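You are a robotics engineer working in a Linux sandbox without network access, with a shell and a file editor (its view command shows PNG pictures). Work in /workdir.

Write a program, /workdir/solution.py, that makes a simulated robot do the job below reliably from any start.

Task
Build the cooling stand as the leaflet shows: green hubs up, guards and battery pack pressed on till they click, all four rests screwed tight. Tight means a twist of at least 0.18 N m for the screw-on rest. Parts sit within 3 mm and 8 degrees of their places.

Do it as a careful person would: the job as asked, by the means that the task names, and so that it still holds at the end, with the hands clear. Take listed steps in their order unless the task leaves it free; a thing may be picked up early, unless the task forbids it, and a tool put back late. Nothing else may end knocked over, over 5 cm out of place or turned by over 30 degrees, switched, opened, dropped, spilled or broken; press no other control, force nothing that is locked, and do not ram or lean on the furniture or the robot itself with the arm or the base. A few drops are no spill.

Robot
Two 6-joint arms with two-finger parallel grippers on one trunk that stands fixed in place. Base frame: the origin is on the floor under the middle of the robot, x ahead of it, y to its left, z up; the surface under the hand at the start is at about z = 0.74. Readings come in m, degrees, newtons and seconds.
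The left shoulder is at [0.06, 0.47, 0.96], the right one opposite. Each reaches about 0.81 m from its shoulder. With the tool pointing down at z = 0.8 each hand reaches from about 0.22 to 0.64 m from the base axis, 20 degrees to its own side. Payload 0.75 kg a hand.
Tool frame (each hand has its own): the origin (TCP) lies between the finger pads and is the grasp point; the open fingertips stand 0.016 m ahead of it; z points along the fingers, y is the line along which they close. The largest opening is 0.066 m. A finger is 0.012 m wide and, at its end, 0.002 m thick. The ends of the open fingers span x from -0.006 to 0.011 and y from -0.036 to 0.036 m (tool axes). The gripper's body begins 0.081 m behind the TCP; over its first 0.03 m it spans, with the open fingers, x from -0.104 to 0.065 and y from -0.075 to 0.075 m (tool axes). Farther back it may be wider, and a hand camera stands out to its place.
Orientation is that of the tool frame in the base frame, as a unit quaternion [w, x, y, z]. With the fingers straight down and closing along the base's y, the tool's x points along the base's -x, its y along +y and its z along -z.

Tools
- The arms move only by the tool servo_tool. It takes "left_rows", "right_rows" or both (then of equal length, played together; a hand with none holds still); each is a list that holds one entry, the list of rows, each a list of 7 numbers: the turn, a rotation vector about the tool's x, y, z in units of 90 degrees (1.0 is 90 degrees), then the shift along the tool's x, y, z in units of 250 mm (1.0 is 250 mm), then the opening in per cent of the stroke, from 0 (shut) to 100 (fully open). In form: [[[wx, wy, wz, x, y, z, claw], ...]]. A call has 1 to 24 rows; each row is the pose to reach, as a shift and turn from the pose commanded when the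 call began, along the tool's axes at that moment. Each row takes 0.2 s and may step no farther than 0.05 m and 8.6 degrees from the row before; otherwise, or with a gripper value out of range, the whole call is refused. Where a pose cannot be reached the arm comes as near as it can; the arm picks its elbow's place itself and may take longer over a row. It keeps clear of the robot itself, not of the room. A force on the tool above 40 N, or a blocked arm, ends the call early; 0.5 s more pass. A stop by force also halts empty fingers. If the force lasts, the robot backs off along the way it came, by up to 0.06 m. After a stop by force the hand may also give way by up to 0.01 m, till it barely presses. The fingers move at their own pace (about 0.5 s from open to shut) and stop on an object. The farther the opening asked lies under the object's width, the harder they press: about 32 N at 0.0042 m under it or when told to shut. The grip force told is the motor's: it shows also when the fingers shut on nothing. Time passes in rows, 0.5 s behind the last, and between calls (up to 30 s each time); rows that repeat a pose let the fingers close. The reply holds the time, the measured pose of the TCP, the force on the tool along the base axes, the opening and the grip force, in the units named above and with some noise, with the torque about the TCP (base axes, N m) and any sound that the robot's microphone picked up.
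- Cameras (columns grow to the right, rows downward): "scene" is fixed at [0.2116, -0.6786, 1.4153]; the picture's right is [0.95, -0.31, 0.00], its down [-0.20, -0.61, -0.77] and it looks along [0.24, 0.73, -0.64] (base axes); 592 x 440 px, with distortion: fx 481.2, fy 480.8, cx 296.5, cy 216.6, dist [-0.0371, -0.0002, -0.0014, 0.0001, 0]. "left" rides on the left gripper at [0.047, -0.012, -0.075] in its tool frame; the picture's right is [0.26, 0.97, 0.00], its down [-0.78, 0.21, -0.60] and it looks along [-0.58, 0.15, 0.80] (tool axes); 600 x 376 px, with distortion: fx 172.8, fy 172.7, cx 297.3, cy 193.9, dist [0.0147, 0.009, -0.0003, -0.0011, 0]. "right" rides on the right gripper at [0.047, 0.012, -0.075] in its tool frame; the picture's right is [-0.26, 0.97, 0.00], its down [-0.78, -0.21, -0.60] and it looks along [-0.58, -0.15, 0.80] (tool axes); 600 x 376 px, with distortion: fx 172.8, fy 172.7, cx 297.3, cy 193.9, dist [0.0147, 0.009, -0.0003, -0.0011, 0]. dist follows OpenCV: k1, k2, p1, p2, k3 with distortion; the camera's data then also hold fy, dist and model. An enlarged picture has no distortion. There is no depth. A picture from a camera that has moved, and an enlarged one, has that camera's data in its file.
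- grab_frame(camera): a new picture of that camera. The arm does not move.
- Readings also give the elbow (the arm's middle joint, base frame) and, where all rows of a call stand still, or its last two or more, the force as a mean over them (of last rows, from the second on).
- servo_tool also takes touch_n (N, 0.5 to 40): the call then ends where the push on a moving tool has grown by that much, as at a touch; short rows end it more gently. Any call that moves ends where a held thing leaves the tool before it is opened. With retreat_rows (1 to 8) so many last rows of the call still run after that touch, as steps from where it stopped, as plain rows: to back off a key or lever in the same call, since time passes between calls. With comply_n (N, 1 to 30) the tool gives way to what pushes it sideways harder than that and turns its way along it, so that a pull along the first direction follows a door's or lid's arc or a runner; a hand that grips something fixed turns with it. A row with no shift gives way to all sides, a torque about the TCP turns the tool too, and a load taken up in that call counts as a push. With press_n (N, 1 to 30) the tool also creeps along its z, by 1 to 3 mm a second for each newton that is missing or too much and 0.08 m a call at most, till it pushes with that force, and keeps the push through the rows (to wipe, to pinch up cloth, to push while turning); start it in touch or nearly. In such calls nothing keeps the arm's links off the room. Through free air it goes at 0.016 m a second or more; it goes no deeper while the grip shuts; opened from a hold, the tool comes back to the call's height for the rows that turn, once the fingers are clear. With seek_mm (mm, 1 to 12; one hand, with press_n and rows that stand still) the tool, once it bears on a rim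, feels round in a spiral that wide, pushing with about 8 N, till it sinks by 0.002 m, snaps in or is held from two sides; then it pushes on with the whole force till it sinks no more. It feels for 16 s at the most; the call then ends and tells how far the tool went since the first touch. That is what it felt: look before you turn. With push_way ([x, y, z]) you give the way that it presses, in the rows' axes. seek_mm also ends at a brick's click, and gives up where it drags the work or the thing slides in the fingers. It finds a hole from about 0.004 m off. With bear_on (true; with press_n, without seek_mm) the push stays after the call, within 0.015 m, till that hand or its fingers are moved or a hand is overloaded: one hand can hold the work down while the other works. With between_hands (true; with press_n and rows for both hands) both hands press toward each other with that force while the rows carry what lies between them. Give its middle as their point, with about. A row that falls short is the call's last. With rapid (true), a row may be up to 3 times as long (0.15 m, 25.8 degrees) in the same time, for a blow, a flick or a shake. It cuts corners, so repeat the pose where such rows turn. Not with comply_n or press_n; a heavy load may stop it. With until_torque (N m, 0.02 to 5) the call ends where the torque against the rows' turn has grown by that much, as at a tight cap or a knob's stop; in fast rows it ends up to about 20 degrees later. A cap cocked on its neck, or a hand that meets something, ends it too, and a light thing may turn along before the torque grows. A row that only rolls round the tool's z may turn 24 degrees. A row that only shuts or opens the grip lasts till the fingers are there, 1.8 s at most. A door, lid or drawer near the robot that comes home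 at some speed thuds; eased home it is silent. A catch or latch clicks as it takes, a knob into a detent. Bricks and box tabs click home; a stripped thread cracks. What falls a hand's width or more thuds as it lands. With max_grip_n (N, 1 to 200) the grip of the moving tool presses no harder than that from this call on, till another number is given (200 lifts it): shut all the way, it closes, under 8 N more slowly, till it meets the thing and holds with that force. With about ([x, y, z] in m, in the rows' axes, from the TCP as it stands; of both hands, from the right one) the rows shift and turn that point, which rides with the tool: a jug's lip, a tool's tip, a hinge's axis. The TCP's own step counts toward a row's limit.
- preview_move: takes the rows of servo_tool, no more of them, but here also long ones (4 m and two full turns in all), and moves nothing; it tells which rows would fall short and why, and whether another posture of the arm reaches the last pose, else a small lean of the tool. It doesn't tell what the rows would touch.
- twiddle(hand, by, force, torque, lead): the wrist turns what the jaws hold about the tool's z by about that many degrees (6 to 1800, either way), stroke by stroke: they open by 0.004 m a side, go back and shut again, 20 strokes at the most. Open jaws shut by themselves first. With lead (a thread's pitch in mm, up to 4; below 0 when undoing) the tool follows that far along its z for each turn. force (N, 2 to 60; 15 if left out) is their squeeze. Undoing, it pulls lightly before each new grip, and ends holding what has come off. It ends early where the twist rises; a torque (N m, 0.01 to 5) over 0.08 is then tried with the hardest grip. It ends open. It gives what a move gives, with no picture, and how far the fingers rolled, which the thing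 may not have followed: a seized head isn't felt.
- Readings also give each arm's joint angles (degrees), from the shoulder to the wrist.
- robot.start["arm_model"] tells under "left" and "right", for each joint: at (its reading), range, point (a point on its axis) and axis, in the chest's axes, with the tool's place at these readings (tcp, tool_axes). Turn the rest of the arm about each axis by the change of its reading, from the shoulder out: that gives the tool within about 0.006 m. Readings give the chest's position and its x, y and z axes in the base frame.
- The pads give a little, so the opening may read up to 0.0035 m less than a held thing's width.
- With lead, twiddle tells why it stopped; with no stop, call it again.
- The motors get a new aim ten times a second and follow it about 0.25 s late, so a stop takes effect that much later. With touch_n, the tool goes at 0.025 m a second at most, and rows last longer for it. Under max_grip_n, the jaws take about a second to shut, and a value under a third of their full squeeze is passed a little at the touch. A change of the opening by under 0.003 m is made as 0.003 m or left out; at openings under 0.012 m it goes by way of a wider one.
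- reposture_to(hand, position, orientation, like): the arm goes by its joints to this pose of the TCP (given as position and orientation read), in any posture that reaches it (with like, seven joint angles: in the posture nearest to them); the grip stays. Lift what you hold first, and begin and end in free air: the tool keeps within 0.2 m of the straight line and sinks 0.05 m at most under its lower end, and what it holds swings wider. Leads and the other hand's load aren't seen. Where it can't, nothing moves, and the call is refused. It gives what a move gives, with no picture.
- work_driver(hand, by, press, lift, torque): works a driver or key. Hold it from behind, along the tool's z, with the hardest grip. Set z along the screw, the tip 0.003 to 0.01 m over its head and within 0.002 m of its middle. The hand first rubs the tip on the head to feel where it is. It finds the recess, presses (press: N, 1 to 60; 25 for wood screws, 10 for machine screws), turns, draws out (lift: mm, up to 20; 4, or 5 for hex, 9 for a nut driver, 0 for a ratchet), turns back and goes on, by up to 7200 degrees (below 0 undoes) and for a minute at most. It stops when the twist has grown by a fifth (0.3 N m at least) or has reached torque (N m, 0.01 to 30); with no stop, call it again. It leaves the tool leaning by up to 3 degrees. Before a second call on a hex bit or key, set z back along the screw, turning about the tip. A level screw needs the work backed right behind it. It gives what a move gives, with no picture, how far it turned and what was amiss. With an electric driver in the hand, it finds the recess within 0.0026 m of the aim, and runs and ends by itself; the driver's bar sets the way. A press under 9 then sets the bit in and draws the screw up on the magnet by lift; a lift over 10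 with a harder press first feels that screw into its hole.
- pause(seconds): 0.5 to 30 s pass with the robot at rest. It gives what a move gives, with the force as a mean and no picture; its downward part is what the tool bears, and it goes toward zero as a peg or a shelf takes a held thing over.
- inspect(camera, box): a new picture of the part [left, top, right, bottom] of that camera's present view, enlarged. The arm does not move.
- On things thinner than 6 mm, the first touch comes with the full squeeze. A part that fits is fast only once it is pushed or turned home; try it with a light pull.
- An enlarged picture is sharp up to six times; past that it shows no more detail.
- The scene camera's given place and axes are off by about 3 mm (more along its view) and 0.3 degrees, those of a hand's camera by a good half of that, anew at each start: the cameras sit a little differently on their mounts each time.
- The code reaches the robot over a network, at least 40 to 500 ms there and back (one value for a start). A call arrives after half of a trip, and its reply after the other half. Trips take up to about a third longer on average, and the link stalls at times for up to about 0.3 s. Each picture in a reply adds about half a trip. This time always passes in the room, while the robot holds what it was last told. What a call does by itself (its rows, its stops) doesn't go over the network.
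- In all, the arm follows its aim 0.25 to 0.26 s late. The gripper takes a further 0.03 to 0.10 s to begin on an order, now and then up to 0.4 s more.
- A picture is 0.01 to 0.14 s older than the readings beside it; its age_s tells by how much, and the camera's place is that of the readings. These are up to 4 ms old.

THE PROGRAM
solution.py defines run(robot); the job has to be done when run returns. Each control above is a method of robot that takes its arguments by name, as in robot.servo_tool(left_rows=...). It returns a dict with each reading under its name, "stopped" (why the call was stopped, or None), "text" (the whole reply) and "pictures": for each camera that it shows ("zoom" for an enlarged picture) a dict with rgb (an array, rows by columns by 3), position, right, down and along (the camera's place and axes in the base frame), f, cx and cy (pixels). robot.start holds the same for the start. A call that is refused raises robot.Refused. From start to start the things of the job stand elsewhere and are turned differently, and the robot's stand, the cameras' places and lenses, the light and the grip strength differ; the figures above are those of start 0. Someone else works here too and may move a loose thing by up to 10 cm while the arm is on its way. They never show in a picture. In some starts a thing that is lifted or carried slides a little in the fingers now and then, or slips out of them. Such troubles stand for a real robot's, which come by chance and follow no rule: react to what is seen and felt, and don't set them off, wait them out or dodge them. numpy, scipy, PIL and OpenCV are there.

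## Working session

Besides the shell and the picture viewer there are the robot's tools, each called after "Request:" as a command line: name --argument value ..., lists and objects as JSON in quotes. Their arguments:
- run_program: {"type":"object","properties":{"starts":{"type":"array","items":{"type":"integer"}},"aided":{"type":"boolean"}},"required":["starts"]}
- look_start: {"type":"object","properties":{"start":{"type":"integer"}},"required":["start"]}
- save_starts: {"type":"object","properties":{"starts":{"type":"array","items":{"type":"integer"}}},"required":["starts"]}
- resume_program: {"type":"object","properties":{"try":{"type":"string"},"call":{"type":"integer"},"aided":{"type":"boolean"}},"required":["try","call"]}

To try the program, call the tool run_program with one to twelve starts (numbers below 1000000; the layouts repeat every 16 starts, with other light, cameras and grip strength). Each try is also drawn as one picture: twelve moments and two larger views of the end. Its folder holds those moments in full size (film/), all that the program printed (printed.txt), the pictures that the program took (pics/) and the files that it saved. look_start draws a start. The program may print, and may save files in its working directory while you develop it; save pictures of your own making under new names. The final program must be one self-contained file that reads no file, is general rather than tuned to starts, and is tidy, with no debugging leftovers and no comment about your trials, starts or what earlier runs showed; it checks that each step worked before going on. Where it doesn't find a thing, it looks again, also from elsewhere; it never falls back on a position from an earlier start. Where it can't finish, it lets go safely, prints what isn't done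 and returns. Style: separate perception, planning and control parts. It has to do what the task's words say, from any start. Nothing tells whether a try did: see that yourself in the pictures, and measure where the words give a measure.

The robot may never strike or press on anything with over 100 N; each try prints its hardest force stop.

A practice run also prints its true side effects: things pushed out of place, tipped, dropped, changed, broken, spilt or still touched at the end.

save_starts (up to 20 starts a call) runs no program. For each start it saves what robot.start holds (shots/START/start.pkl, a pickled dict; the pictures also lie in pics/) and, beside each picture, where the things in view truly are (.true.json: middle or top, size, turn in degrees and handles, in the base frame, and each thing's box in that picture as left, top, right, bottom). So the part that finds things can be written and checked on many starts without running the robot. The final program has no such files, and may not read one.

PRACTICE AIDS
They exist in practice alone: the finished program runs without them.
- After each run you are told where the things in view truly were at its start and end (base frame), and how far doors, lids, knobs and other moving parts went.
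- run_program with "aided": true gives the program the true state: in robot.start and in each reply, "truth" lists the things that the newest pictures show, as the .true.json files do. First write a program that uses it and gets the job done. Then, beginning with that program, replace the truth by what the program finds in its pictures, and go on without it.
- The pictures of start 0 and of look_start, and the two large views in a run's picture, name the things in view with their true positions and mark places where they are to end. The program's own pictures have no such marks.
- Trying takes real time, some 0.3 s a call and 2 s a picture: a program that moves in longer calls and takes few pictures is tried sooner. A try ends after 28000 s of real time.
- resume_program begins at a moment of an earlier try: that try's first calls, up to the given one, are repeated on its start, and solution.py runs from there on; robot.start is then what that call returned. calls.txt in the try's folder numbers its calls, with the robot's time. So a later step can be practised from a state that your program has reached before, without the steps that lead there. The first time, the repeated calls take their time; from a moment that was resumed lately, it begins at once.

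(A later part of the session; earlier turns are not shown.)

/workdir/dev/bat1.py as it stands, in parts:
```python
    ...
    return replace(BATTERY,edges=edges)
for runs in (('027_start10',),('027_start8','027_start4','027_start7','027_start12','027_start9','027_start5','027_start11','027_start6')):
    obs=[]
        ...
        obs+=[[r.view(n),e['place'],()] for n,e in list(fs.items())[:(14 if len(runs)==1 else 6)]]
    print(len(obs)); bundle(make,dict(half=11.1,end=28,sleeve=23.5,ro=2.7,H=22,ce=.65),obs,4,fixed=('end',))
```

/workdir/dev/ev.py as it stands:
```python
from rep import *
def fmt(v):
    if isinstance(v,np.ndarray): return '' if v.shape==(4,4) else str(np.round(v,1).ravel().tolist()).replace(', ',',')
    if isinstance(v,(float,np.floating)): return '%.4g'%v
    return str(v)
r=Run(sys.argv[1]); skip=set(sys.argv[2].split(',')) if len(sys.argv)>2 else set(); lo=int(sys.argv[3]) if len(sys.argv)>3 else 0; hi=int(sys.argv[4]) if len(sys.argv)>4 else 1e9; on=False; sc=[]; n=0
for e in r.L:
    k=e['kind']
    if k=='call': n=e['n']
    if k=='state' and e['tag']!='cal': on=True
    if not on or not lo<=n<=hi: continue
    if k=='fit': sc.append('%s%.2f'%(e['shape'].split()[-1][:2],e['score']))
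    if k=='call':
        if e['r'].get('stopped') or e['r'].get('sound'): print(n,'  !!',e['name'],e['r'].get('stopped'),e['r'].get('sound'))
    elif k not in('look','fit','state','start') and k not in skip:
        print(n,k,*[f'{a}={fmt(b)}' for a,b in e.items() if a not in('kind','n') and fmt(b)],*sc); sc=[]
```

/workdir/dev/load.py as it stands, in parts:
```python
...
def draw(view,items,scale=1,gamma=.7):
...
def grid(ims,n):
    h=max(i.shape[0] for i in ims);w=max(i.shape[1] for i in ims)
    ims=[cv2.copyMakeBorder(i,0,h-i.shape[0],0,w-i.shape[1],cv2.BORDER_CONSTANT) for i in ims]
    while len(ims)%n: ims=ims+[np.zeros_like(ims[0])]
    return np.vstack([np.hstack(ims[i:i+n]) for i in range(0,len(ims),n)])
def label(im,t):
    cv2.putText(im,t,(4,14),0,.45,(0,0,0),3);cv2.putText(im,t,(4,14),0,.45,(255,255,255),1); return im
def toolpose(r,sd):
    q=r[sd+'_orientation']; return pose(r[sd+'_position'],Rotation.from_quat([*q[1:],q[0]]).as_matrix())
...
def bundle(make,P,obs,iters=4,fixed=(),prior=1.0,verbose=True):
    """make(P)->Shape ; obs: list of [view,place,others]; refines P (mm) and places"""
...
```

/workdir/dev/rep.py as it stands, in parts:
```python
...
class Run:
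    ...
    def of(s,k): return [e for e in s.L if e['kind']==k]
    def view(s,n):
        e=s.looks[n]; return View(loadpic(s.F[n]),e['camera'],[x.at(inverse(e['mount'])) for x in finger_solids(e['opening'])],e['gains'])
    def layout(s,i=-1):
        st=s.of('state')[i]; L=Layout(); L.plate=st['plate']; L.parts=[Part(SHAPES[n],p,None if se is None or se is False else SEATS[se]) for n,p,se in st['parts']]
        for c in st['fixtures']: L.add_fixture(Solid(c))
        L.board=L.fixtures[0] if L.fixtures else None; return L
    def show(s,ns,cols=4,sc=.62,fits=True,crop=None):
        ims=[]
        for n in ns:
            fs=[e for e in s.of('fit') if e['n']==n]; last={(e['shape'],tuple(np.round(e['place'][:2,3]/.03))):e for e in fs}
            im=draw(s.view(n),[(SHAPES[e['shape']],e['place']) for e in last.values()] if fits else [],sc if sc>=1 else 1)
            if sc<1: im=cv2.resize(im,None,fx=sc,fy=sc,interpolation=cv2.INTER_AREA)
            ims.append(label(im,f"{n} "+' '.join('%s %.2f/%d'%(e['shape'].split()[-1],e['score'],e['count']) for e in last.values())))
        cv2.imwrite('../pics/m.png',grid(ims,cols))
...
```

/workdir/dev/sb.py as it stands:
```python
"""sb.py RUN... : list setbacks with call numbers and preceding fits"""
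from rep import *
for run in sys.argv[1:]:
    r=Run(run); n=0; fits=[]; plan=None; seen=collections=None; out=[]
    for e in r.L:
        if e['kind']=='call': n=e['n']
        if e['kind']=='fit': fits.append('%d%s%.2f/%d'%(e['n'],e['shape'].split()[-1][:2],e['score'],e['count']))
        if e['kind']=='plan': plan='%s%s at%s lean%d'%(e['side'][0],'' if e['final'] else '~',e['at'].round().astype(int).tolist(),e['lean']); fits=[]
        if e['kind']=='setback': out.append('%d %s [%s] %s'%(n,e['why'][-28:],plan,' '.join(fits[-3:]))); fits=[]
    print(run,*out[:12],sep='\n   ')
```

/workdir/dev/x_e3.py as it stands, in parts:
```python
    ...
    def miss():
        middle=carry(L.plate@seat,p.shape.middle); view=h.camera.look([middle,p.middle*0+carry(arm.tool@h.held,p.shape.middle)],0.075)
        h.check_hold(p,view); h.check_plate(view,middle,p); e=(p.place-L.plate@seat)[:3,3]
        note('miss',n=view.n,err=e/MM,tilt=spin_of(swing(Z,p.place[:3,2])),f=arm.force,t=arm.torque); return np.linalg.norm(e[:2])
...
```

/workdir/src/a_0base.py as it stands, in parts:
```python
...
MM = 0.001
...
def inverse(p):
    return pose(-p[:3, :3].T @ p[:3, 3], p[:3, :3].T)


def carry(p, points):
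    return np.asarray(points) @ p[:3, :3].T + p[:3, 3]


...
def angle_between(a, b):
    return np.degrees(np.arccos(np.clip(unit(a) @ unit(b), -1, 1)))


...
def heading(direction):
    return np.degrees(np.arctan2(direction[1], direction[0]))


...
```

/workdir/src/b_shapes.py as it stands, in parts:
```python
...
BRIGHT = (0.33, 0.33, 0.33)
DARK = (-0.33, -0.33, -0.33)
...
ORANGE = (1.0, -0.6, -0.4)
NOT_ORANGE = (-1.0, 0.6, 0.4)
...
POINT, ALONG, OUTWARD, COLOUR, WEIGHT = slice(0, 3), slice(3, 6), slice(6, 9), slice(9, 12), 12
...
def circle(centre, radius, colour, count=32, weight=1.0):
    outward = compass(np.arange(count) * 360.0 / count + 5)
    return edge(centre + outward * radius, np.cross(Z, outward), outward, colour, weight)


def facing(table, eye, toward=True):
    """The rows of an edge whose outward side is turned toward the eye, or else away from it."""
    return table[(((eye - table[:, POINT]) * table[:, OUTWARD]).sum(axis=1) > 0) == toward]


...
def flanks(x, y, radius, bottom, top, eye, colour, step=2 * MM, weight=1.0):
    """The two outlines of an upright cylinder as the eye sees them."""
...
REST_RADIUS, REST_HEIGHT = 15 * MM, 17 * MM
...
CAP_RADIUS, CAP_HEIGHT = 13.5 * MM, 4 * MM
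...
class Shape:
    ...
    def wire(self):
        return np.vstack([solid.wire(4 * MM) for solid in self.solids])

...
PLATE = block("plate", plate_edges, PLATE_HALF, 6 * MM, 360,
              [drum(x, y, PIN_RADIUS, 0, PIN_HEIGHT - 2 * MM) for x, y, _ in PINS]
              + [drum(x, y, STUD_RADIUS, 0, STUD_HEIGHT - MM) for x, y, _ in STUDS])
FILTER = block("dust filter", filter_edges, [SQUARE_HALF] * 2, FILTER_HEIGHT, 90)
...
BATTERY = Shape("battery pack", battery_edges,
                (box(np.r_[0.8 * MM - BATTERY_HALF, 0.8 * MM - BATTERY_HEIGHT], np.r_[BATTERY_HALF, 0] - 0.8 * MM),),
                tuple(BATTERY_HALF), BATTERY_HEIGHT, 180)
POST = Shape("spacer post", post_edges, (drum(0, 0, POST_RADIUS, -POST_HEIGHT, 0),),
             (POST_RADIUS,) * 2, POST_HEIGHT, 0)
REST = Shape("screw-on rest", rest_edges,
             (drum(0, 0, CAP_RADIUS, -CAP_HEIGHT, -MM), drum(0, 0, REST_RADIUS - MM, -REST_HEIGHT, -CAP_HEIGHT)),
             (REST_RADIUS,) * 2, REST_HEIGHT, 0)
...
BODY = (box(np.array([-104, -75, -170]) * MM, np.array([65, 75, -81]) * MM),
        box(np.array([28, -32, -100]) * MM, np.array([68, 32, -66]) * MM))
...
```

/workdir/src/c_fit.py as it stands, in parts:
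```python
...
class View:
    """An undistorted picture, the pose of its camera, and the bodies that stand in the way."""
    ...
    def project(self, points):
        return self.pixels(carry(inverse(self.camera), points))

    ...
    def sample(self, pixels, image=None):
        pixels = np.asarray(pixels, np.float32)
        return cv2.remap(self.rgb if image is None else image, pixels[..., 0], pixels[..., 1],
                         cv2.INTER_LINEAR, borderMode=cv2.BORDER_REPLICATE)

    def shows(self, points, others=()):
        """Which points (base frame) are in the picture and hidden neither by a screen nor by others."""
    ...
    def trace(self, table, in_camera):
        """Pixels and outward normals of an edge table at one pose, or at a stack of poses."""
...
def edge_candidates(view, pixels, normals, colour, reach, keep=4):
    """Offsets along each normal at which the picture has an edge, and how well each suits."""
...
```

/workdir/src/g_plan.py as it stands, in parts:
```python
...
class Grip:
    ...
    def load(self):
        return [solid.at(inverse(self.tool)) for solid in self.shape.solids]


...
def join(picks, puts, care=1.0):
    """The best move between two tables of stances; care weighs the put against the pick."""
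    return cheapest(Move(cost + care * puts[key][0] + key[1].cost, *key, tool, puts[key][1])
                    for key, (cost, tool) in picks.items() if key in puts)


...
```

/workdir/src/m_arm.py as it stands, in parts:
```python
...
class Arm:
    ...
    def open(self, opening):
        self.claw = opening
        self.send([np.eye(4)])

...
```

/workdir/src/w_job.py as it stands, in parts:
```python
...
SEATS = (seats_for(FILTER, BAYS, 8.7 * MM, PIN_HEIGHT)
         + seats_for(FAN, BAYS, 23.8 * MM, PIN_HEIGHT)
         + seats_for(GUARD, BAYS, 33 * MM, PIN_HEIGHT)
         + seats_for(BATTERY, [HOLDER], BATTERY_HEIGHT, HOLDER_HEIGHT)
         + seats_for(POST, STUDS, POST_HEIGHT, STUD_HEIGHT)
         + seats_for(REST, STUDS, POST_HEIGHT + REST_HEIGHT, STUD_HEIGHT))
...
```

View /workdir/pics/m.png

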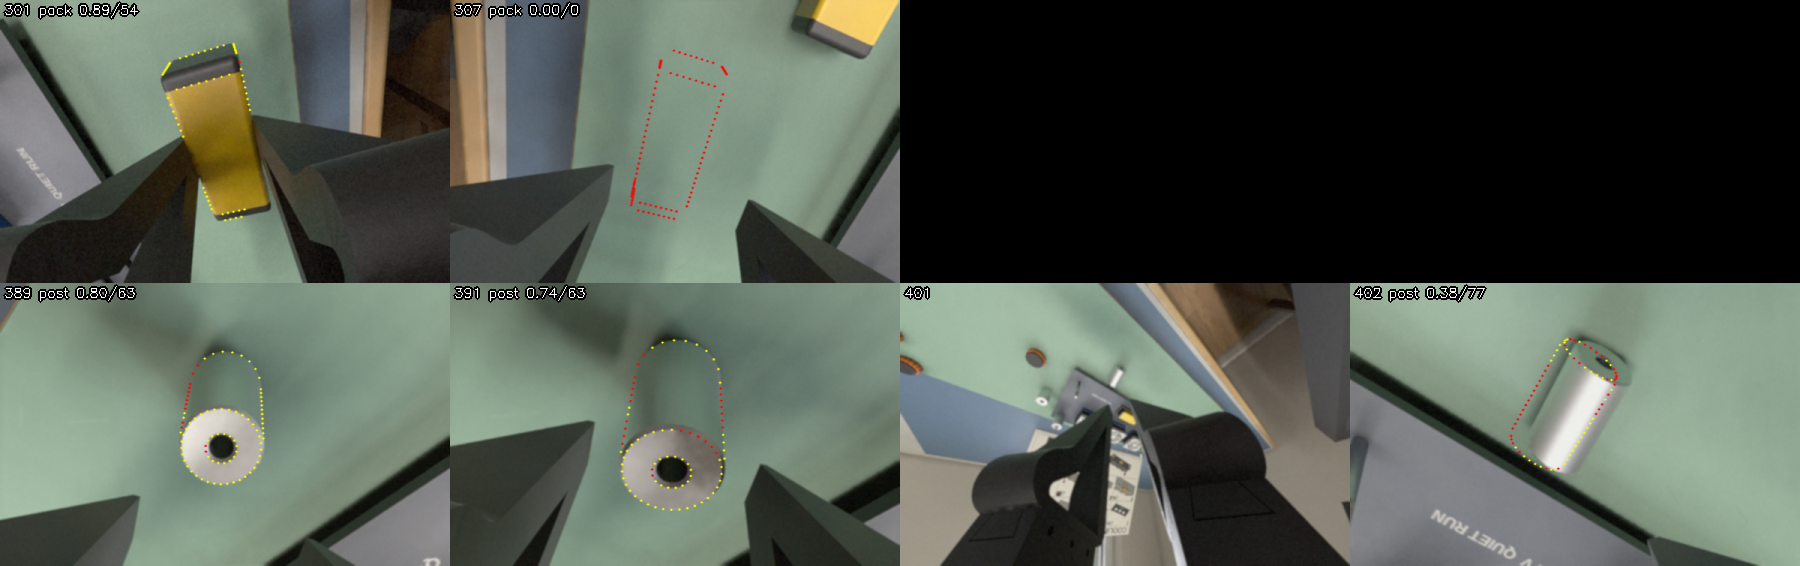

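```bash
cd /workdir/dev; python3 ev.py 027_start13 x 467 487 | cut -c1-150; python3 ev.py 027_start13 x 548 562 | cut -c1-150; python3 -c "
from rep import *
r=Run('027_start13'); ims=[]
for n in (469,481,483,487,556,558,562,632):
    v=r.view(n); e=[e for e in r.of('fit') if e['n']==n and e['shape']==REST.name][-1]; P=[e for e in r.of('fit') if e['n']==n and e['shape']==PLATE.name]
    c=v.project(carry(e['place'],REST.middle)); s=v.f*.04/np.linalg.norm(v.camera[:3,3]-e['place'][:3,3]); k=225/s
    import copy; w=copy.copy(v); w.rgb=v.sample(np.stack(np.meshgrid(np.linspace(-s,s,450),np.linspace(-s,s,450)),-1)+c); w.f=v.f*k; w.centre=(v.centre-c)*k+224.5; w.size=np.array([450,450]); w.rgb=np.clip(w.rgb,0,255)
    ims.append(label(draw(w,[(REST,e['place'])]+[(POST,p['place']@SEATS[12].place) for p in P[-1:]],1,.55),'%d %.2f'%(n,e['score'])))
cv2.imwrite('../pics/m.png',grid(ims,4))"
```

```text
467 picked opening=0.0287 err=[1.2,-0.1,0.6]
471 miss err=[-0.5,-3.6,25.4,-0.5,-3.6,25.4] tilt=[-0.1,0.3,0.0] f=[-12.5,-11.8,0.6] re0.67 re0.66 re0.65 re0.53 re0.56 re0.56 pl0.81
473 miss err=[2.0,1.0,17.3,2.0,1.0,17.3] tilt=[0.2,-0.3,0.0] f=[-3.8,-4.8,2.5] re0.55 re0.55 re0.56 pl0.82
475 miss err=[-1.7,-0.8,11.9,-1.7,-0.8,11.9] tilt=[0.1,0.3,0.0] f=[15.6,15.0,-2.4] re0.58 re0.58 re0.57 pl0.79
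477 miss err=[-1.2,-0.3,12.9,-1.2,-0.3,12.9] tilt=[0.0,0.4,0.0] f=[-13.0,-12.3,0.6] re0.57 re0.57 re0.56 pl0.80
479 miss err=[-0.8,1.0,14.3,-0.8,1.0,14.3] tilt=[-0.2,0.1,0.0] f=[-12.6,-11.6,0.0] re0.56 re0.55 re0.55 pl0.80
481 miss err=[-0.3,1.6,12.3,-0.3,1.6,12.3] tilt=[0.2,-0.0,0.0] f=[15.8,15.4,-1.2] re0.56 re0.57 re0.57 pl0.79
483 miss err=[1.8,1.7,7.0,1.8,1.7,7.0] tilt=[-0.1,-0.1,0.0] f=[2.4,2.8,9.1] re0.59 re0.61 re0.62 pl0.79
483 probe below=3.107
487 seated shape=screw-on rest score=0.09655 count=62.5 off=[0.3,0.0,5.7] pl0.92 re0.10
487 setback why=it does not sit in its place
548 picked opening=0.0289 err=[0.6,1.5,0.4]
552 miss err=[-0.9,-1.1,32.2,-0.9,-1.1,32.2] tilt=[0.2,-0.7,0.0] f=[-11.5,-10.8,1.4] re0.79 re0.53 re0.53 re0.54 pl0.76
554 miss err=[1.0,0.6,14.7,1.0,0.6,14.7] tilt=[0.7,-0.3,0.0] f=[-5.3,-5.8,1.5] re0.51 re0.56 re0.58 pl0.76
556 miss err=[0.7,0.3,14.2,0.7,0.3,14.2] tilt=[0.1,0.1,0.0] f=[-9.7,-9.2,0.4] re0.53 re0.52 re0.55 pl0.77
558 miss err=[2.2,1.5,8.0,2.2,1.5,8.0] tilt=[0.4,-0.4,0.0] f=[3.8,3.4,9.9] re0.53 re0.53 re0.52 pl0.74
558 probe below=2.135
562 seated shape=screw-on rest score=0.09472 count=63 off=[-0.3,-0.3,4.2] pl0.87 re0.09
562 setback why=it does not sit in its place
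```

View /workdir/pics/m.png

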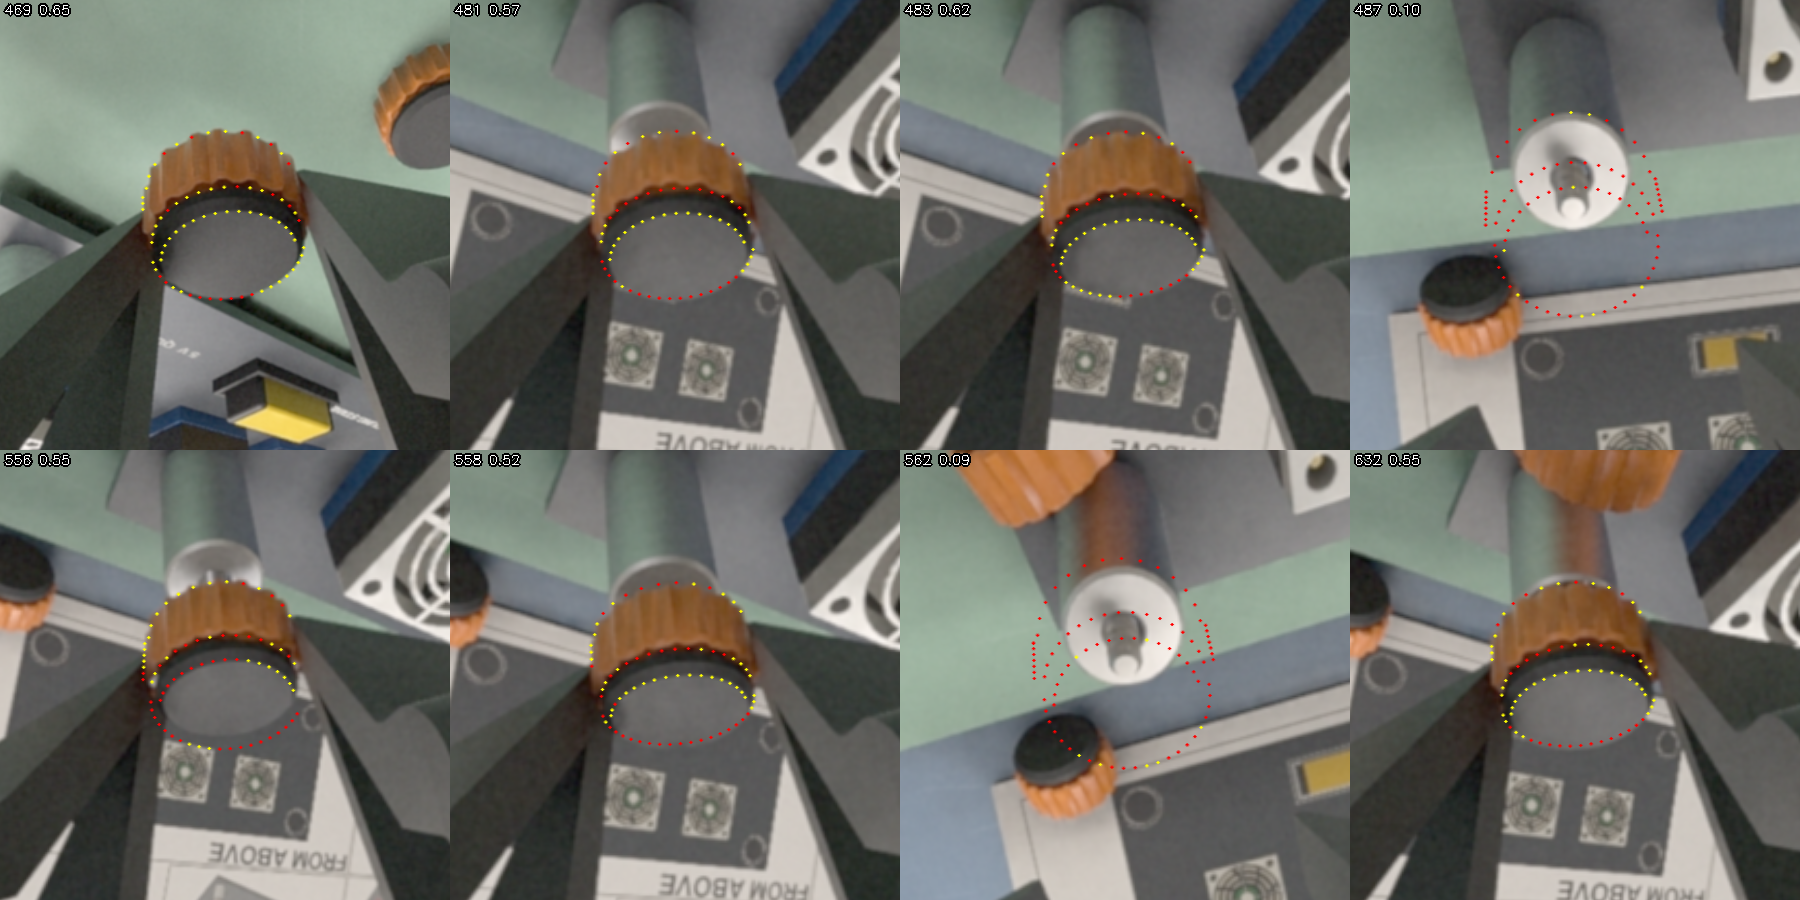

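```bash
cd /workdir/dev; python3 ev.py 027_start9 x 255 310 | cut -c1-125 | head -24; python3 sb.py 027_start15 027_start9 027_start8| cut -c1-140; python3 -c "
from rep import *
r=Run('027_start15'); L=r.layout(); print(L.plate[:3,3]); 
for p in L.parts:
    if p.shape is FILTER: print(p.middle,heading(p.place[:3,0]),angle_between(p.place[:3,2],Z),bool(p.seat))
print([(t['name'],t['centre'],t['yaw']) for t in r.start['truth'] if 'filter' in t['name']]); print(L.fixtures[1].corners[[0,4]])
"; ls ../runs/027_start15 ../runs/027_start15/film
```

```text
262 picked opening=0.0488 err=[1.2,-1.5,4.5] gu0.93 gu0.93
266 miss err=[3.3,-1.0,32.9,3.5,-0.7,33.9] tilt=[-0.8,-0.5,0.0] f=[3.1,-2.3,2.7] gu0.92 gu0.93 pl0.84
268 miss err=[1.3,-0.3,9.9,1.4,-0.1,10.3] tilt=[-0.1,-0.5,0.0] f=[-3.8,2.9,1.5] gu0.94 pl0.82
270 miss err=[0.0,-0.4,9.6,0.1,-0.3,9.8] tilt=[-0.2,-0.1,0.0] f=[-1.0,1.2,1.1] gu0.94 pl0.80
272 miss err=[1.9,-2.2,4.8,1.9,-2.2,4.9] tilt=[-0.6,0.5,0.0] f=[-1.6,0.4,10.8] gu0.95 pl0.79
272 probe below=0.03053
274 miss err=[1.7,-0.8,10.9,1.7,-0.7,11.4] tilt=[-0.3,-0.3,0.0] f=[14.6,-11.3,-2.4] gu0.93 pl0.82
276 miss err=[-0.5,0.2,8.8,-0.5,0.2,9.0] tilt=[-0.1,-0.1,0.0] f=[2.1,-1.6,1.1] gu0.94 pl0.80
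278 miss err=[0.7,-0.6,3.4,0.8,-0.5,3.8] tilt=[-0.3,-0.3,0.0] f=[-0.3,0.8,6.7] gu0.95 pl0.80
278 probe below=1.304
280 miss err=[-0.1,-1.2,10.7,0.1,-1.0,10.8] tilt=[-0.4,0.2,0.0] f=[-0.6,-0.7,-5.8] gu0.94 pl0.80
282 miss err=[0.4,-0.2,7.2,0.5,-0.1,7.5] tilt=[-0.2,-0.4,0.0] f=[4.9,-4.1,2.2] gu0.94 pl0.80
284 miss err=[2.4,-1.4,4.7,2.3,-1.5,4.9] tilt=[-0.4,0.2,0.0] f=[0.3,-0.8,9.1] gu0.94 pl0.81
284 probe below=0.1372
286 miss err=[0.6,-0.5,10.9,0.8,-0.2,11.0] tilt=[-0.2,0.1,0.0] f=[14.2,-11.2,-4.0] gu0.94 pl0.80
288 miss err=[0.7,-0.7,3.6,1.0,-0.5,3.9] tilt=[-0.3,-0.2,0.0] f=[-7.6,6.2,7.4] gu0.95 pl0.78
288 probe below=1.16
290 miss err=[-0.3,-1.2,10.5,-0.1,-0.9,10.8] tilt=[-0.5,0.1,0.0] f=[2.6,-1.7,-5.3] gu0.95 pl0.80
292 miss err=[1.8,-0.6,11.2,1.6,-0.7,11.7] tilt=[-0.3,-0.4,0.0] f=[1.0,-1.1,2.2] gu0.94 pl0.80
294 miss err=[0.5,-0.7,10.8,0.5,-0.6,11.0] tilt=[-0.3,-0.0,0.0] f=[-4.3,4.0,1.2] gu0.95 pl0.80
296 miss err=[1.3,-1.2,4.4,1.4,-1.1,4.6] tilt=[-0.3,0.1,0.0] f=[-2.2,-0.6,9.7] gu0.95 pl0.79
296 probe below=0.4102
298 miss err=[0.3,-3.0,12.0,0.4,-2.9,12.4] tilt=[-0.4,-0.1,0.0] f=[13.5,-11.6,-3.6] gu0.94 pl0.79
300 miss err=[0.1,-3.0,10.0,-0.0,-3.1,10.5] tilt=[-0.5,-0.2,0.0] f=[4.6,-5.0,1.5] gu0.95 pl0.81
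027_start15
   116 none can be taken [l at[475, 248, 756] lean25] 112pl0.89/312 116pl0.86/232 116fi0.91/140
   120 none can be taken [l at[475, 248, 756] lean25] 
   124 none can be taken [l at[475, 248, 756] lean25] 
   128 none can be taken [l at[475, 248, 756] lean25] 
   132 none can be taken [l at[475, 248, 756] lean25] 
   136 none can be taken [l at[475, 248, 756] lean25] 
   140 none can be taken [l at[475, 248, 756] lean25] 
   144 none can be taken [l at[475, 248, 756] lean25] 
027_start9
   248 pose is now the measured one [l at[496, 525, 744] lean10] 241gu0.92/192 243gu0.91/192 247gu0.90/176
   308 finger guard would not go on [l at[556, 140, 796] lean15] 306pl0.81/165 308gu0.95/178 308pl0.80/159
   448 cer post is not where it was [r at[652, -264, 759] lean25] 448po0.11/63
   533 cer post is not where it was [r~ at[652, -223, 751] lean50] 533po0.41/63
   540 cer post is not where it was [r~ at[652, -222, 751] lean50] 540po0.42/63
   547 cer post is not where it was [r~ at[652, -222, 751] lean50] 547po0.42/63
   554 cer post is not where it was [r~ at[652, -222, 751] lean50] 554po0.40/63
   561 cer post is not where it was [r~ at[652, -222, 751] lean50] 561po0.39/63
   568 cer post is not where it was [r~ at[651, -222, 751] lean50] 568po0.41/63
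   575 cer post is not where it was [r~ at[652, -222, 751] lean50] 575po0.39/63
   582 cer post is not where it was [r~ at[652, -222, 751] lean50] 582po0.41/63
027_start8
   412 battery pack would not go on [l at[369, 2, 762] lean9] 410pl0.79/135 412pa0.77/60 412pl0.79/131
   486 battery pack would not go on [l at[371, 1, 762] lean10] 486pa0.66/54 486pa0.66/54 486pl0.70/159
   632 cer post is not where it was [r~ at[645, -317, 751] lean54] 630po0.62/78 632po0.50/62
   641 cer post is not where it was [r~ at[648, -318, 751] lean50] 641po0.43/63
   648 cer post is not where it was [r~ at[647, -317, 752] lean50] 648po0.40/63
   656 cer post is not where it was [r~ at[646, -318, 751] lean50] 656po0.38/63
   664 cer post is not where it was [r~ at[646, -318, 751] lean50] 664po0.35/63
   672 cer post is not where it was [r~ at[646, -317, 751] lean50] 672po0.34/63
   685 cer post is not where it was [r~ at[646, -317, 751] lean50] 685po0.42/63
   693 cer post is not where it was [r~ at[646, -317, 751] lean50] 693po0.36/63
[0.52 0.05 0.77]
[0.54 0.13 0.77] -0.17491913857842947 0.0 True
[ 0.68 -0.22  0.74] 16.563867234739593 0.0 False
[0.54 0.05 0.77] -0.06859584535026932 0.0 True
[('dust filter', [0.479, 0.248, 0.756], 173.0), ('dust filter', [0.4, 0.055, 0.756], 129.0), ('dust filter', [0.682, -0.223, 0.744], 107.0)]
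[[ 0.65  0.26  0.74]
 [ 0.66 -0.16  0.74]]
../runs/027_start15:
calls.txt
film
film.png
log.pkl
pics
printed.txt
solution.py

../runs/027_start15/film:
00_0s.png
01_20s.png
02_34s.png
03_56s.png
04_75s.png
05_93s.png
06_104s.png
07_129s.png
08_152s.png
09_181s.png
10_203s.png
11_238s.png
```

```bash
cd /workdir/dev; cat > probes.py <<'E'
from rep import *
import collections
st=collections.defaultdict(list)
for d in sorted(glob.glob('../runs/'+sys.argv[1])):
    r=Run(os.path.basename(d))
    for e in r.L:
        if e['kind']=='plan': shape=e['shape']
        if e['kind']=='miss': miss=e
        if e['kind']=='probe': st[shape].append((round(e['below'],1),round(np.linalg.norm(miss['err'][:,:2],axis=1).max(),1)))
for s,v in st.items():
    if s!=BATTERY.name: print(s,' '.join('%.1f/%.1f'%x for x in sorted(v)[:24]),'... %.1f'%max(v)[0])
E
python3 probes.py '02[67]_*'; python3 -c "
from rep import *
import copy
ims=[]
for s in (0,3,5):
    st=pickle.load(open('../shots/%d/start.pkl'%s,'rb')); v=View(st['pictures']['scene'])
    T=toolpose(st,'right'); c=v.project(carry(T,[0,0,-.1])); im=st['pictures']['scene']['rgb'][:,:,::-1]; k=3
    g=np.stack(np.meshgrid(np.linspace(-100,100,600),np.linspace(-100,100,600)),-1)+c
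    im=np.clip(255*(v.sample(g)[:,:,::-1]/200)**.55,0,255).astype(np.uint8).copy()
    for b in BODY:
        for p in (v.project(carry(T,b.wire(.006)))-c)*3+300: cv2.circle(im,tuple(p.astype(int)),1,(0,255,255),-1)
    ims.append(im)
cv2.imwrite('../pics/m.png',grid(ims,3))"
```

```text
dust filter 0.0/2.7 0.7/1.8 1.6/0.8 1.8/0.6 2.0/0.9 5.4/0.3 6.0/0.3 6.0/0.5 6.5/0.4 6.7/0.4 6.9/0.2 6.9/0.3 6.9/0.8 7.0/0.4 7.0/0.5 7.1/0.4 7.1/0.5 7.1/0.5 7.3/0.7 7.3/0.7 7.4/0.4 7.4/0.5 7.6/0.4 7.6/0.5 ... 10.6
fan 2.1/1.2 5.1/0.9 6.2/0.7 6.3/0.3 6.3/0.7 6.8/0.4 7.2/0.2 7.2/0.6 7.3/0.8 7.3/1.0 7.4/0.3 7.6/0.3 7.7/0.5 7.8/0.7 7.9/0.2 7.9/0.6 8.1/0.3 8.1/0.7 8.3/0.4 8.3/0.4 8.4/0.3 8.4/0.7 8.5/0.3 8.6/0.3 ... 10.5
finger guard 0.0/2.9 0.0/4.7 0.1/2.8 0.4/1.8 1.2/1.1 1.2/1.3 1.3/0.9 1.3/1.5 1.6/1.2 1.6/1.3 2.4/0.8 3.3/0.4 3.3/0.4 3.5/0.4 3.5/0.4 3.5/0.5 3.5/0.6 3.5/0.9 3.6/0.2 3.6/0.5 3.6/0.5 3.6/0.6 3.6/0.6 3.6/0.6 ... 4.2
spacer post 2.4/1.5 3.2/3.0 3.9/3.7 6.2/1.0 6.5/0.1 6.6/0.5 6.6/0.5 6.7/0.4 6.7/0.8 6.8/0.2 7.2/2.0 7.3/0.5 7.3/0.8 7.5/0.2 7.6/0.3 7.7/0.3 7.7/0.6 7.7/0.6 7.7/0.6 7.8/0.2 7.8/0.4 7.9/0.2 8.0/0.4 8.0/0.6 ... 10.3
screw-on rest 2.1/2.6 2.8/0.6 2.8/2.0 3.1/2.4 3.7/0.5 3.9/0.3 4.5/0.3 4.6/0.4 4.8/0.2 4.9/0.1 4.9/0.5 4.9/0.5 5.0/0.1 5.1/0.2 5.1/0.2 5.2/1.3 5.3/0.2 5.4/0.7 5.6/0.7 5.9/1.0 ... 5.9
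```

View /workdir/pics/m.png

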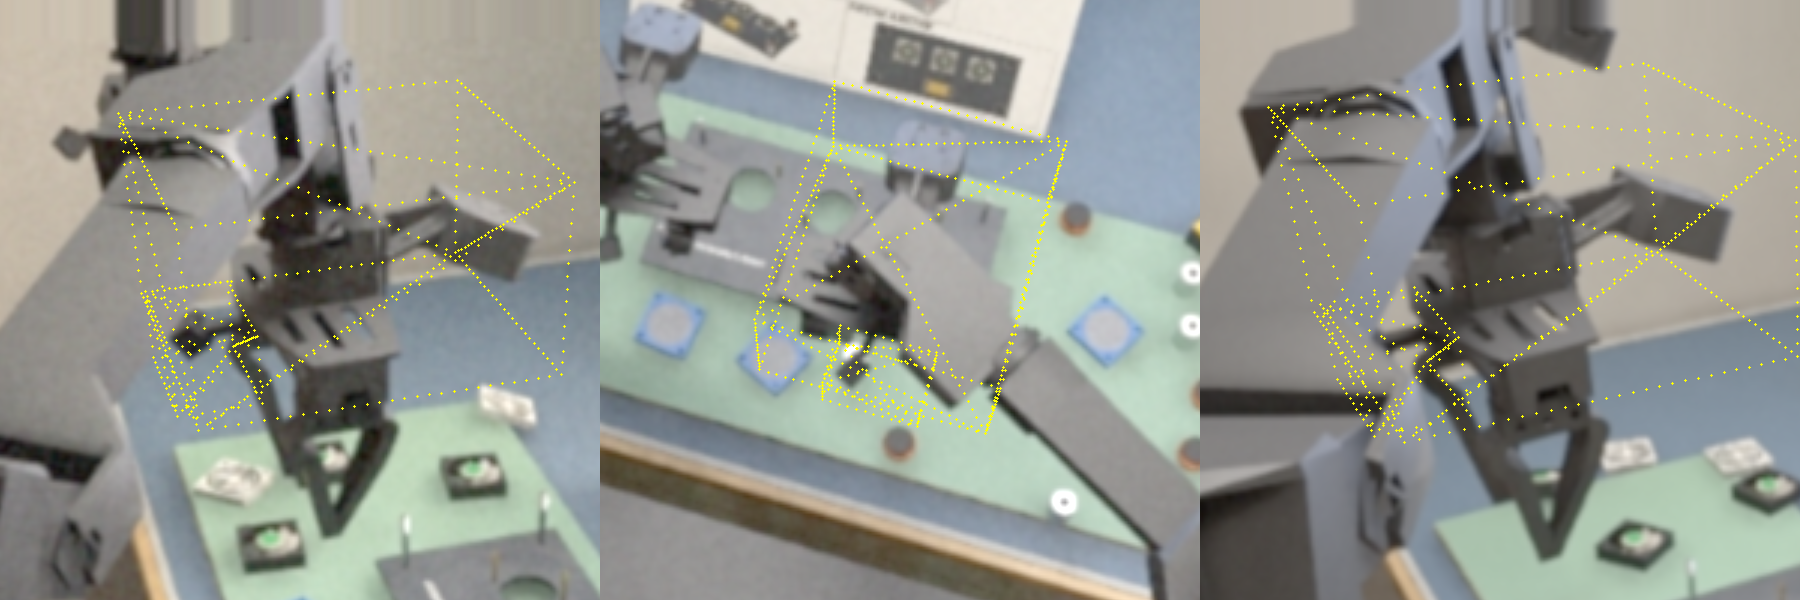

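```bash
cd /workdir/dev; python3 -c "
from rep import *
for d in sorted(glob.glob('../runs/02[67]_*')):
    r=Run(os.path.basename(d)); sts=r.of('state'); out=[]; plan=None; n=0
    for e in r.L:
        if e['kind']=='call':
            n=e['n']
            if e['r'].get('stopped') and 'left the tool' in e['r']['stopped']: out.append('DROP %d %s z%.3f %s'%(n,plan['shape'],e['r'][plan['side']+'_position'][2],e['r']['stopped'][8:18]))
        if e['kind']=='plan': plan=e
        if e['kind']=='setback' and 'not where' in e['why'] and not any('MOVED' in o for o in out):
            a=[s for s in sts if s['n']>n][:1]; b=[s for s in sts if s['n']<n][-1]
            if a:
                new=[(p[1][:3,3].round(3),'tilt%.0f'%angle_between(p[1][:3,2],Z)) for p in a[0]['parts'] if min(np.linalg.norm(p[1][:3,3]-q[1][:3,3]) for q in b['parts'])>.012]
                if new: out.append('MOVED %d %s %s -> %s'%(n,plan['shape'],plan['at'].round(),new))
    print(os.path.basename(d)[9:],*out)
r=Run('027_start9'); print([n for n in r.looks if 443<n<462]); r.show([n for n in r.looks if 443<n<462][:4],4,.75)"
```

```text
2 MOVED 417 spacer post [ 466. -321.  771.] -> [(array([ 0.47, -0.09,  0.81]), 'tilt0')]
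1 MOVED 87 dust filter [580. 312. 756.] -> [(array([0.57, 0.38, 0.76]), 'tilt0')]
10 MOVED 128 dust filter [372. -90. 756.] -> [(array([ 0.4 , -0.14,  0.76]), 'tilt0')]
11 DROP 396 spacer post z0.836 in row 8 ( MOVED 437 spacer post [393. -21. 788.] -> [(array([ 0.39, -0.03,  0.75]), 'tilt90')]
12 MOVED 86 dust filter [358.  56. 756.] -> [(array([0.33, 0.01, 0.76]), 'tilt0')]
13
15
4 MOVED 164 fan [517. 343. 760.] -> [(array([0.59, 0.39, 0.77]), 'tilt0')]
5
6 DROP 256 finger guard z0.870 in row 12 
7 MOVED 307 battery pack [372.   0. 762.] -> [(array([0.41, 0.07, 0.77]), 'tilt0')]
8 MOVED 641 spacer post [ 648. -318.  751.] -> [(array([ 0.63, -0.32,  0.75]), 'tilt95')]
9 DROP 248 finger guard z0.845 in row 19  MOVED 448 spacer post [ 652. -264.  759.] -> [(array([ 0.69, -0.32,  0.78]), 'tilt0')]
[445, 448, 452, 453, 454, 455, 456, 457, 459, 461]
```

View /workdir/pics/m.png

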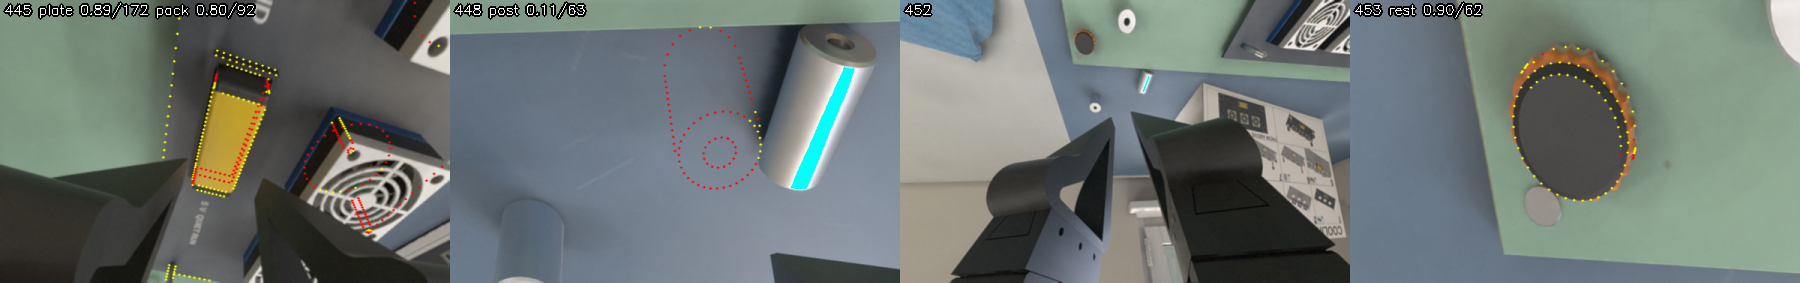

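```bash
cd /workdir/dev; cat > rest1.py <<'E'
from rep import *
def groups(P,eye):
    g=lambda k:P[k]*MM
    return [facing(circle((0, 0, -g('cz')), g('cr'), DARK, 40), eye, False), facing(circle((0, 0, 0), g('tr'), BRIGHT, 40, 0.5), eye),
            facing(circle((0, 0, -g('fz')), g('fr'), NOT_ORANGE, 40), eye), flanks(0, 0, g('R'), MM - REST_HEIGHT, -CAP_HEIGHT - MM, eye, ORANGE, 1.5 * MM, 0.5),
            facing(circle((0, 0, -g('H')), g('br'), ORANGE, 30, 0.5), eye)]
make=lambda P:replace(REST,edges=lambda eye:np.vstack(groups(P,eye)))
obs=[]
for d in sorted(glob.glob('../runs/02[67]_*')):
    r=Run(os.path.basename(d)); fs={e['n']:e for e in r.of('fit') if e['shape']==REST.name and e['score']>.5 and e['count']>40 and e['n'] in r.looks}
    fs=list(fs.items()); obs+=[[r.view(n),e['place'],()] for n,e in fs[::max(1,len(fs)//10)]]
P=dict(cz=1.2,cr=13.5,tr=12,fz=4,fr=13.5,R=15,H=17,br=14.3); print(len(obs))
def rates(P):
    S=make(P); acc=[[] for _ in range(5)]
    for v,pl,_ in obs:
        ic=inverse(v.camera)@pl; eye=inverse(ic)[:3,3]; ppm=v.f*MM/np.linalg.norm(eye)
        for i,t in enumerate(groups(P,eye)):
            t=t[v.shows(carry(pl,t[:,POINT]))]
            if len(t)<4: continue
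            px,n=v.trace(t,ic); row=[]
            for col in (t[:,COLOUR],0*t[:,COLOUR]):
                off,su=edge_candidates(v,px,n,col,6); row.append((su*np.exp(-.5*(off/1.3)**2)).max(1).mean())
            acc[i].append(row+[np.median(off[:,0])/ppm,angle_between(eye,Z)])
    for a in acc:
        a=np.array(a); print('  hit',np.percentile(a[:,0],[10,50]),'any',np.percentile(a[:,1],[10,50]),'off mm by slant',[round(np.median(a[(a[:,3]>lo)&(a[:,3]<hi),2]),2) for lo,hi in((0,25),(25,45),(45,90))])
rates(P); bundle(make,P,obs,4,fixed=('H','cr'),verbose=True); rates(P)
E
python3 rest1.py 2>&1 | grep -v Warn; sed -i "s/H=22,ce=.65),obs,4,fixed=('end',)/H=21,ce=.4),obs,4,fixed=('end','H')/; s/(('027_start10',),(/((/; s/'027_start6'))/'027_start6'),)/" bat1.py; python3 bat1.py
```

```text
104
  hit [0.66 0.99] any [0.75 0.99] off mm by slant [np.float64(-0.01), np.float64(-0.01), np.float64(0.06)]
  hit [0.58 0.95] any [0.59 0.93] off mm by slant [np.float64(0.03), np.float64(0.0), np.float64(0.12)]
  hit [0.47 0.83] any [0.46 0.83] off mm by slant [np.float64(-0.01), np.float64(0.07), np.float64(0.91)]
  hit [0.7  0.89] any [0.68 0.87] off mm by slant [np.float64(-0.13), np.float64(-0.06), np.float64(-0.04)]
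  hit [0.41 0.56] any [0.37 0.52] off mm by slant [np.float64(-0.13), np.float64(0.04), np.float64(0.06)]
rms 0.760 score 0.831
rms 0.733 score 0.835
rms 0.539 score 0.836
rms 0.534 score 0.841
cz 2.66(0.09), tr 12.06(0.02), fz 4.75(0.04), fr 13.42(0.02), R 14.94(0.02), br 14.60(0.03)
  hit [0.58 0.97] any [0.67 0.97] off mm by slant [np.float64(0.03), np.float64(0.06), np.float64(0.29)]
  hit [0.53 0.96] any [0.55 0.91] off mm by slant [np.float64(-0.01), np.float64(-0.01), np.float64(0.4)]
  hit [0.7  0.87] any [0.69 0.85] off mm by slant [np.float64(0.02), np.float64(0.03), np.float64(0.17)]
  hit [0.73 0.89] any [0.67 0.87] off mm by slant [np.float64(-0.24), np.float64(-0.01), np.float64(0.0)]
  hit [0.4  0.58] any [0.33 0.53] off mm by slant [np.float64(-0.15), np.float64(0.22), np.float64(0.06)]
41
rms 0.760 score 0.851
rms 0.587 score 0.880
rms 0.441 score 0.881
rms 0.436 score 0.883
half 10.92(0.01), sleeve 23.93(0.04), ro 0.81(0.12), ce 0.34(0.02)
```

```bash
cd /workdir/dev; for r in 026_start2 027_start4 027_start13; do echo $r; python3 ev.py $r x 0 | grep -e "tight" -e strokeplan | grep -v "tw=\[[-0-9.]*,[-0-9.]*\] " | cut -c1-130; done; python3 ev.py 027_start4 x 0 | grep -e "stroke h" -e turned | cut -c1-150 | head -24; grep -c . ../runs/027_start4/calls.txt; tail -3 ../runs/027_start4/calls.txt | cut -c1-200
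```

```text
026_start2
507 strokeplan side=right length=115 lean=35
761 tight tw=[0.0,13.9,33.8,27.7] sounds=snap
799 strokeplan side=left length=150 lean=15
949 tight tw=[0.0,28.6,26.2,30.9,32.9] sounds=snap
971 strokeplan side=right length=300 lean=0
1071 tight tw=[0.0,19.7,18.4,16.2,8.4,18.8,30.0,30.9] sounds=snap
1123 strokeplan side=left length=300 lean=0
1219 tight tw=[0.0,18.9,15.8,14.8,13.0,9.8,21.8,28.9,30.8] sounds=snap
027_start4
492 strokeplan side=left length=60 lean=45
747 tighten tw=[12.7,22.4,17.2,16.6,13.4,10.7,11.1,-1.5,-9.4] op=0.029
761 tighten tw=[22.7,6.0,21.7,17.4,16.2,3.7,5.7,-1.0,-3.0] op=0.029
794 tighten tw=[26.4,2.3,4.7,29.7,20.8,13.8,13.7,9.7,-2.6] op=0.029
810 tighten tw=[22.9,12.1,-5.6,7.6,40.8,11.0,25.7,26.9,18.9] op=0.029
824 tighten tw=[21.4,9.7,3.9,30.3,11.0,17.6,40.8] op=0.028
824 tight twist=0.3058
847 strokeplan side=left length=300 lean=0
867 strokeplan side=left length=130 lean=25
911 strokeplan side=left length=300 lean=0
027_start13
636 strokeplan side=right length=115 lean=35
765 tighten tw=[19.7,2.1,-5.9,18.1,16.2,21.9,14.4,18.8,14.4] op=0.0291
779 tighten tw=[25.1,14.0,1.8,1.5,20.0,15.2,11.7,17.5,10.5] op=0.0289
793 tighten tw=[28.8,17.2,7.1,4.1,-13.0,8.0,25.3,27.7] op=0.0285
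793 tight twist=0.277
818 strokeplan side=left length=300 lean=0
497 stroke h=5.028 top=[590.3,2.0,827.6] off=[1.3,-0.0,1.9] drift=[0.0,0.0,0.0] pl0.89 re0.53
499 turned done=60 tw=[-6.1] f=[-9.1,4.2,1.9] op=0.0288
502 stroke h=5.349 top=[590.2,1.7,827.7] off=[-0.8,-0.7,1.3] drift=[0.1,0.2,0.0] pl0.86 re0.55
504 turned done=60 tw=[3.4] f=[-13.1,7.9,2.4] op=0.0285
507 stroke h=5.372 top=[590.0,1.4,827.8] off=[-0.7,-0.6,1.2] drift=[0.2,0.3,0.0] pl0.87 re0.55
509 turned done=60 tw=[-5.7] f=[-13.6,8.3,3.1] op=0.0285
513 stroke h=5.198 top=[590.2,1.9,827.4] off=[-0.9,-1.4,1.0] drift=[0.1,-0.0,0.0] pl0.87 re0.54
515 turned done=60 tw=[3.8] f=[-12.1,7.1,2.3] op=0.0285
519 stroke h=5.055 top=[590.5,1.6,827.6] off=[-1.1,-0.7,0.2] drift=[-0.1,0.2,0.0] pl0.87 re0.54
521 turned done=60 tw=[1.1] f=[-11.1,6.3,2.9] op=0.0288
525 stroke h=4.994 top=[590.4,0.8,828.0] off=[-0.9,-0.8,1.1] drift=[-0.1,0.7,0.0] pl0.86 re0.55
527 turned done=60 tw=[-4.8] f=[-13.5,8.4,3.6] op=0.0285
531 stroke h=4.791 top=[590.5,1.6,827.3] off=[-0.2,-0.7,1.3] drift=[-0.1,0.1,0.0] pl0.85 re0.58
533 turned done=60 tw=[-2.5] f=[-9.5,4.5,0.2] op=0.0288
539 stroke h=4.672 top=[588.0,0.3,827.8] off=[-0.3,-0.2,-1.1] drift=[1.4,0.9,0.0] pl0.85 re0.59
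541 turned done=60 tw=[-2.1] f=[-11.2,6.7,3.7] op=0.0288
545 stroke h=4.504 top=[588.2,1.1,826.9] off=[-0.4,-1.3,1.5] drift=[1.1,0.3,0.0] pl0.86 re0.58
547 turned done=60 tw=[-5.8] f=[-10.7,6.6,2.9] op=0.0285
553 stroke h=4.335 top=[588.2,0.8,826.6] off=[-0.9,-0.5,-0.2] drift=[1.0,0.5,0.0] pl0.86 re0.56
555 turned done=60 tw=[-2.2] f=[-8.4,4.0,0.0] op=0.0288
558 stroke h=4.092 top=[588.4,0.9,826.6] off=[-1.0,-1.2,0.6] drift=[0.8,0.3,0.0] pl0.87 re0.54
560 turned done=60 tw=[-3.5] f=[-8.6,6.2,1.2] op=0.0288
563 stroke h=3.854 top=[588.1,0.8,826.5] off=[-0.2,0.3,0.5] drift=[0.9,0.3,0.0] pl0.86 re0.51
565 turned done=60 tw=[-10.4] f=[-14.1,8.3,2.1] op=0.0288
912
910 1319.4 s servo_tool
911 1319.5 s inspect
912 1325.6 s servo_tool
```

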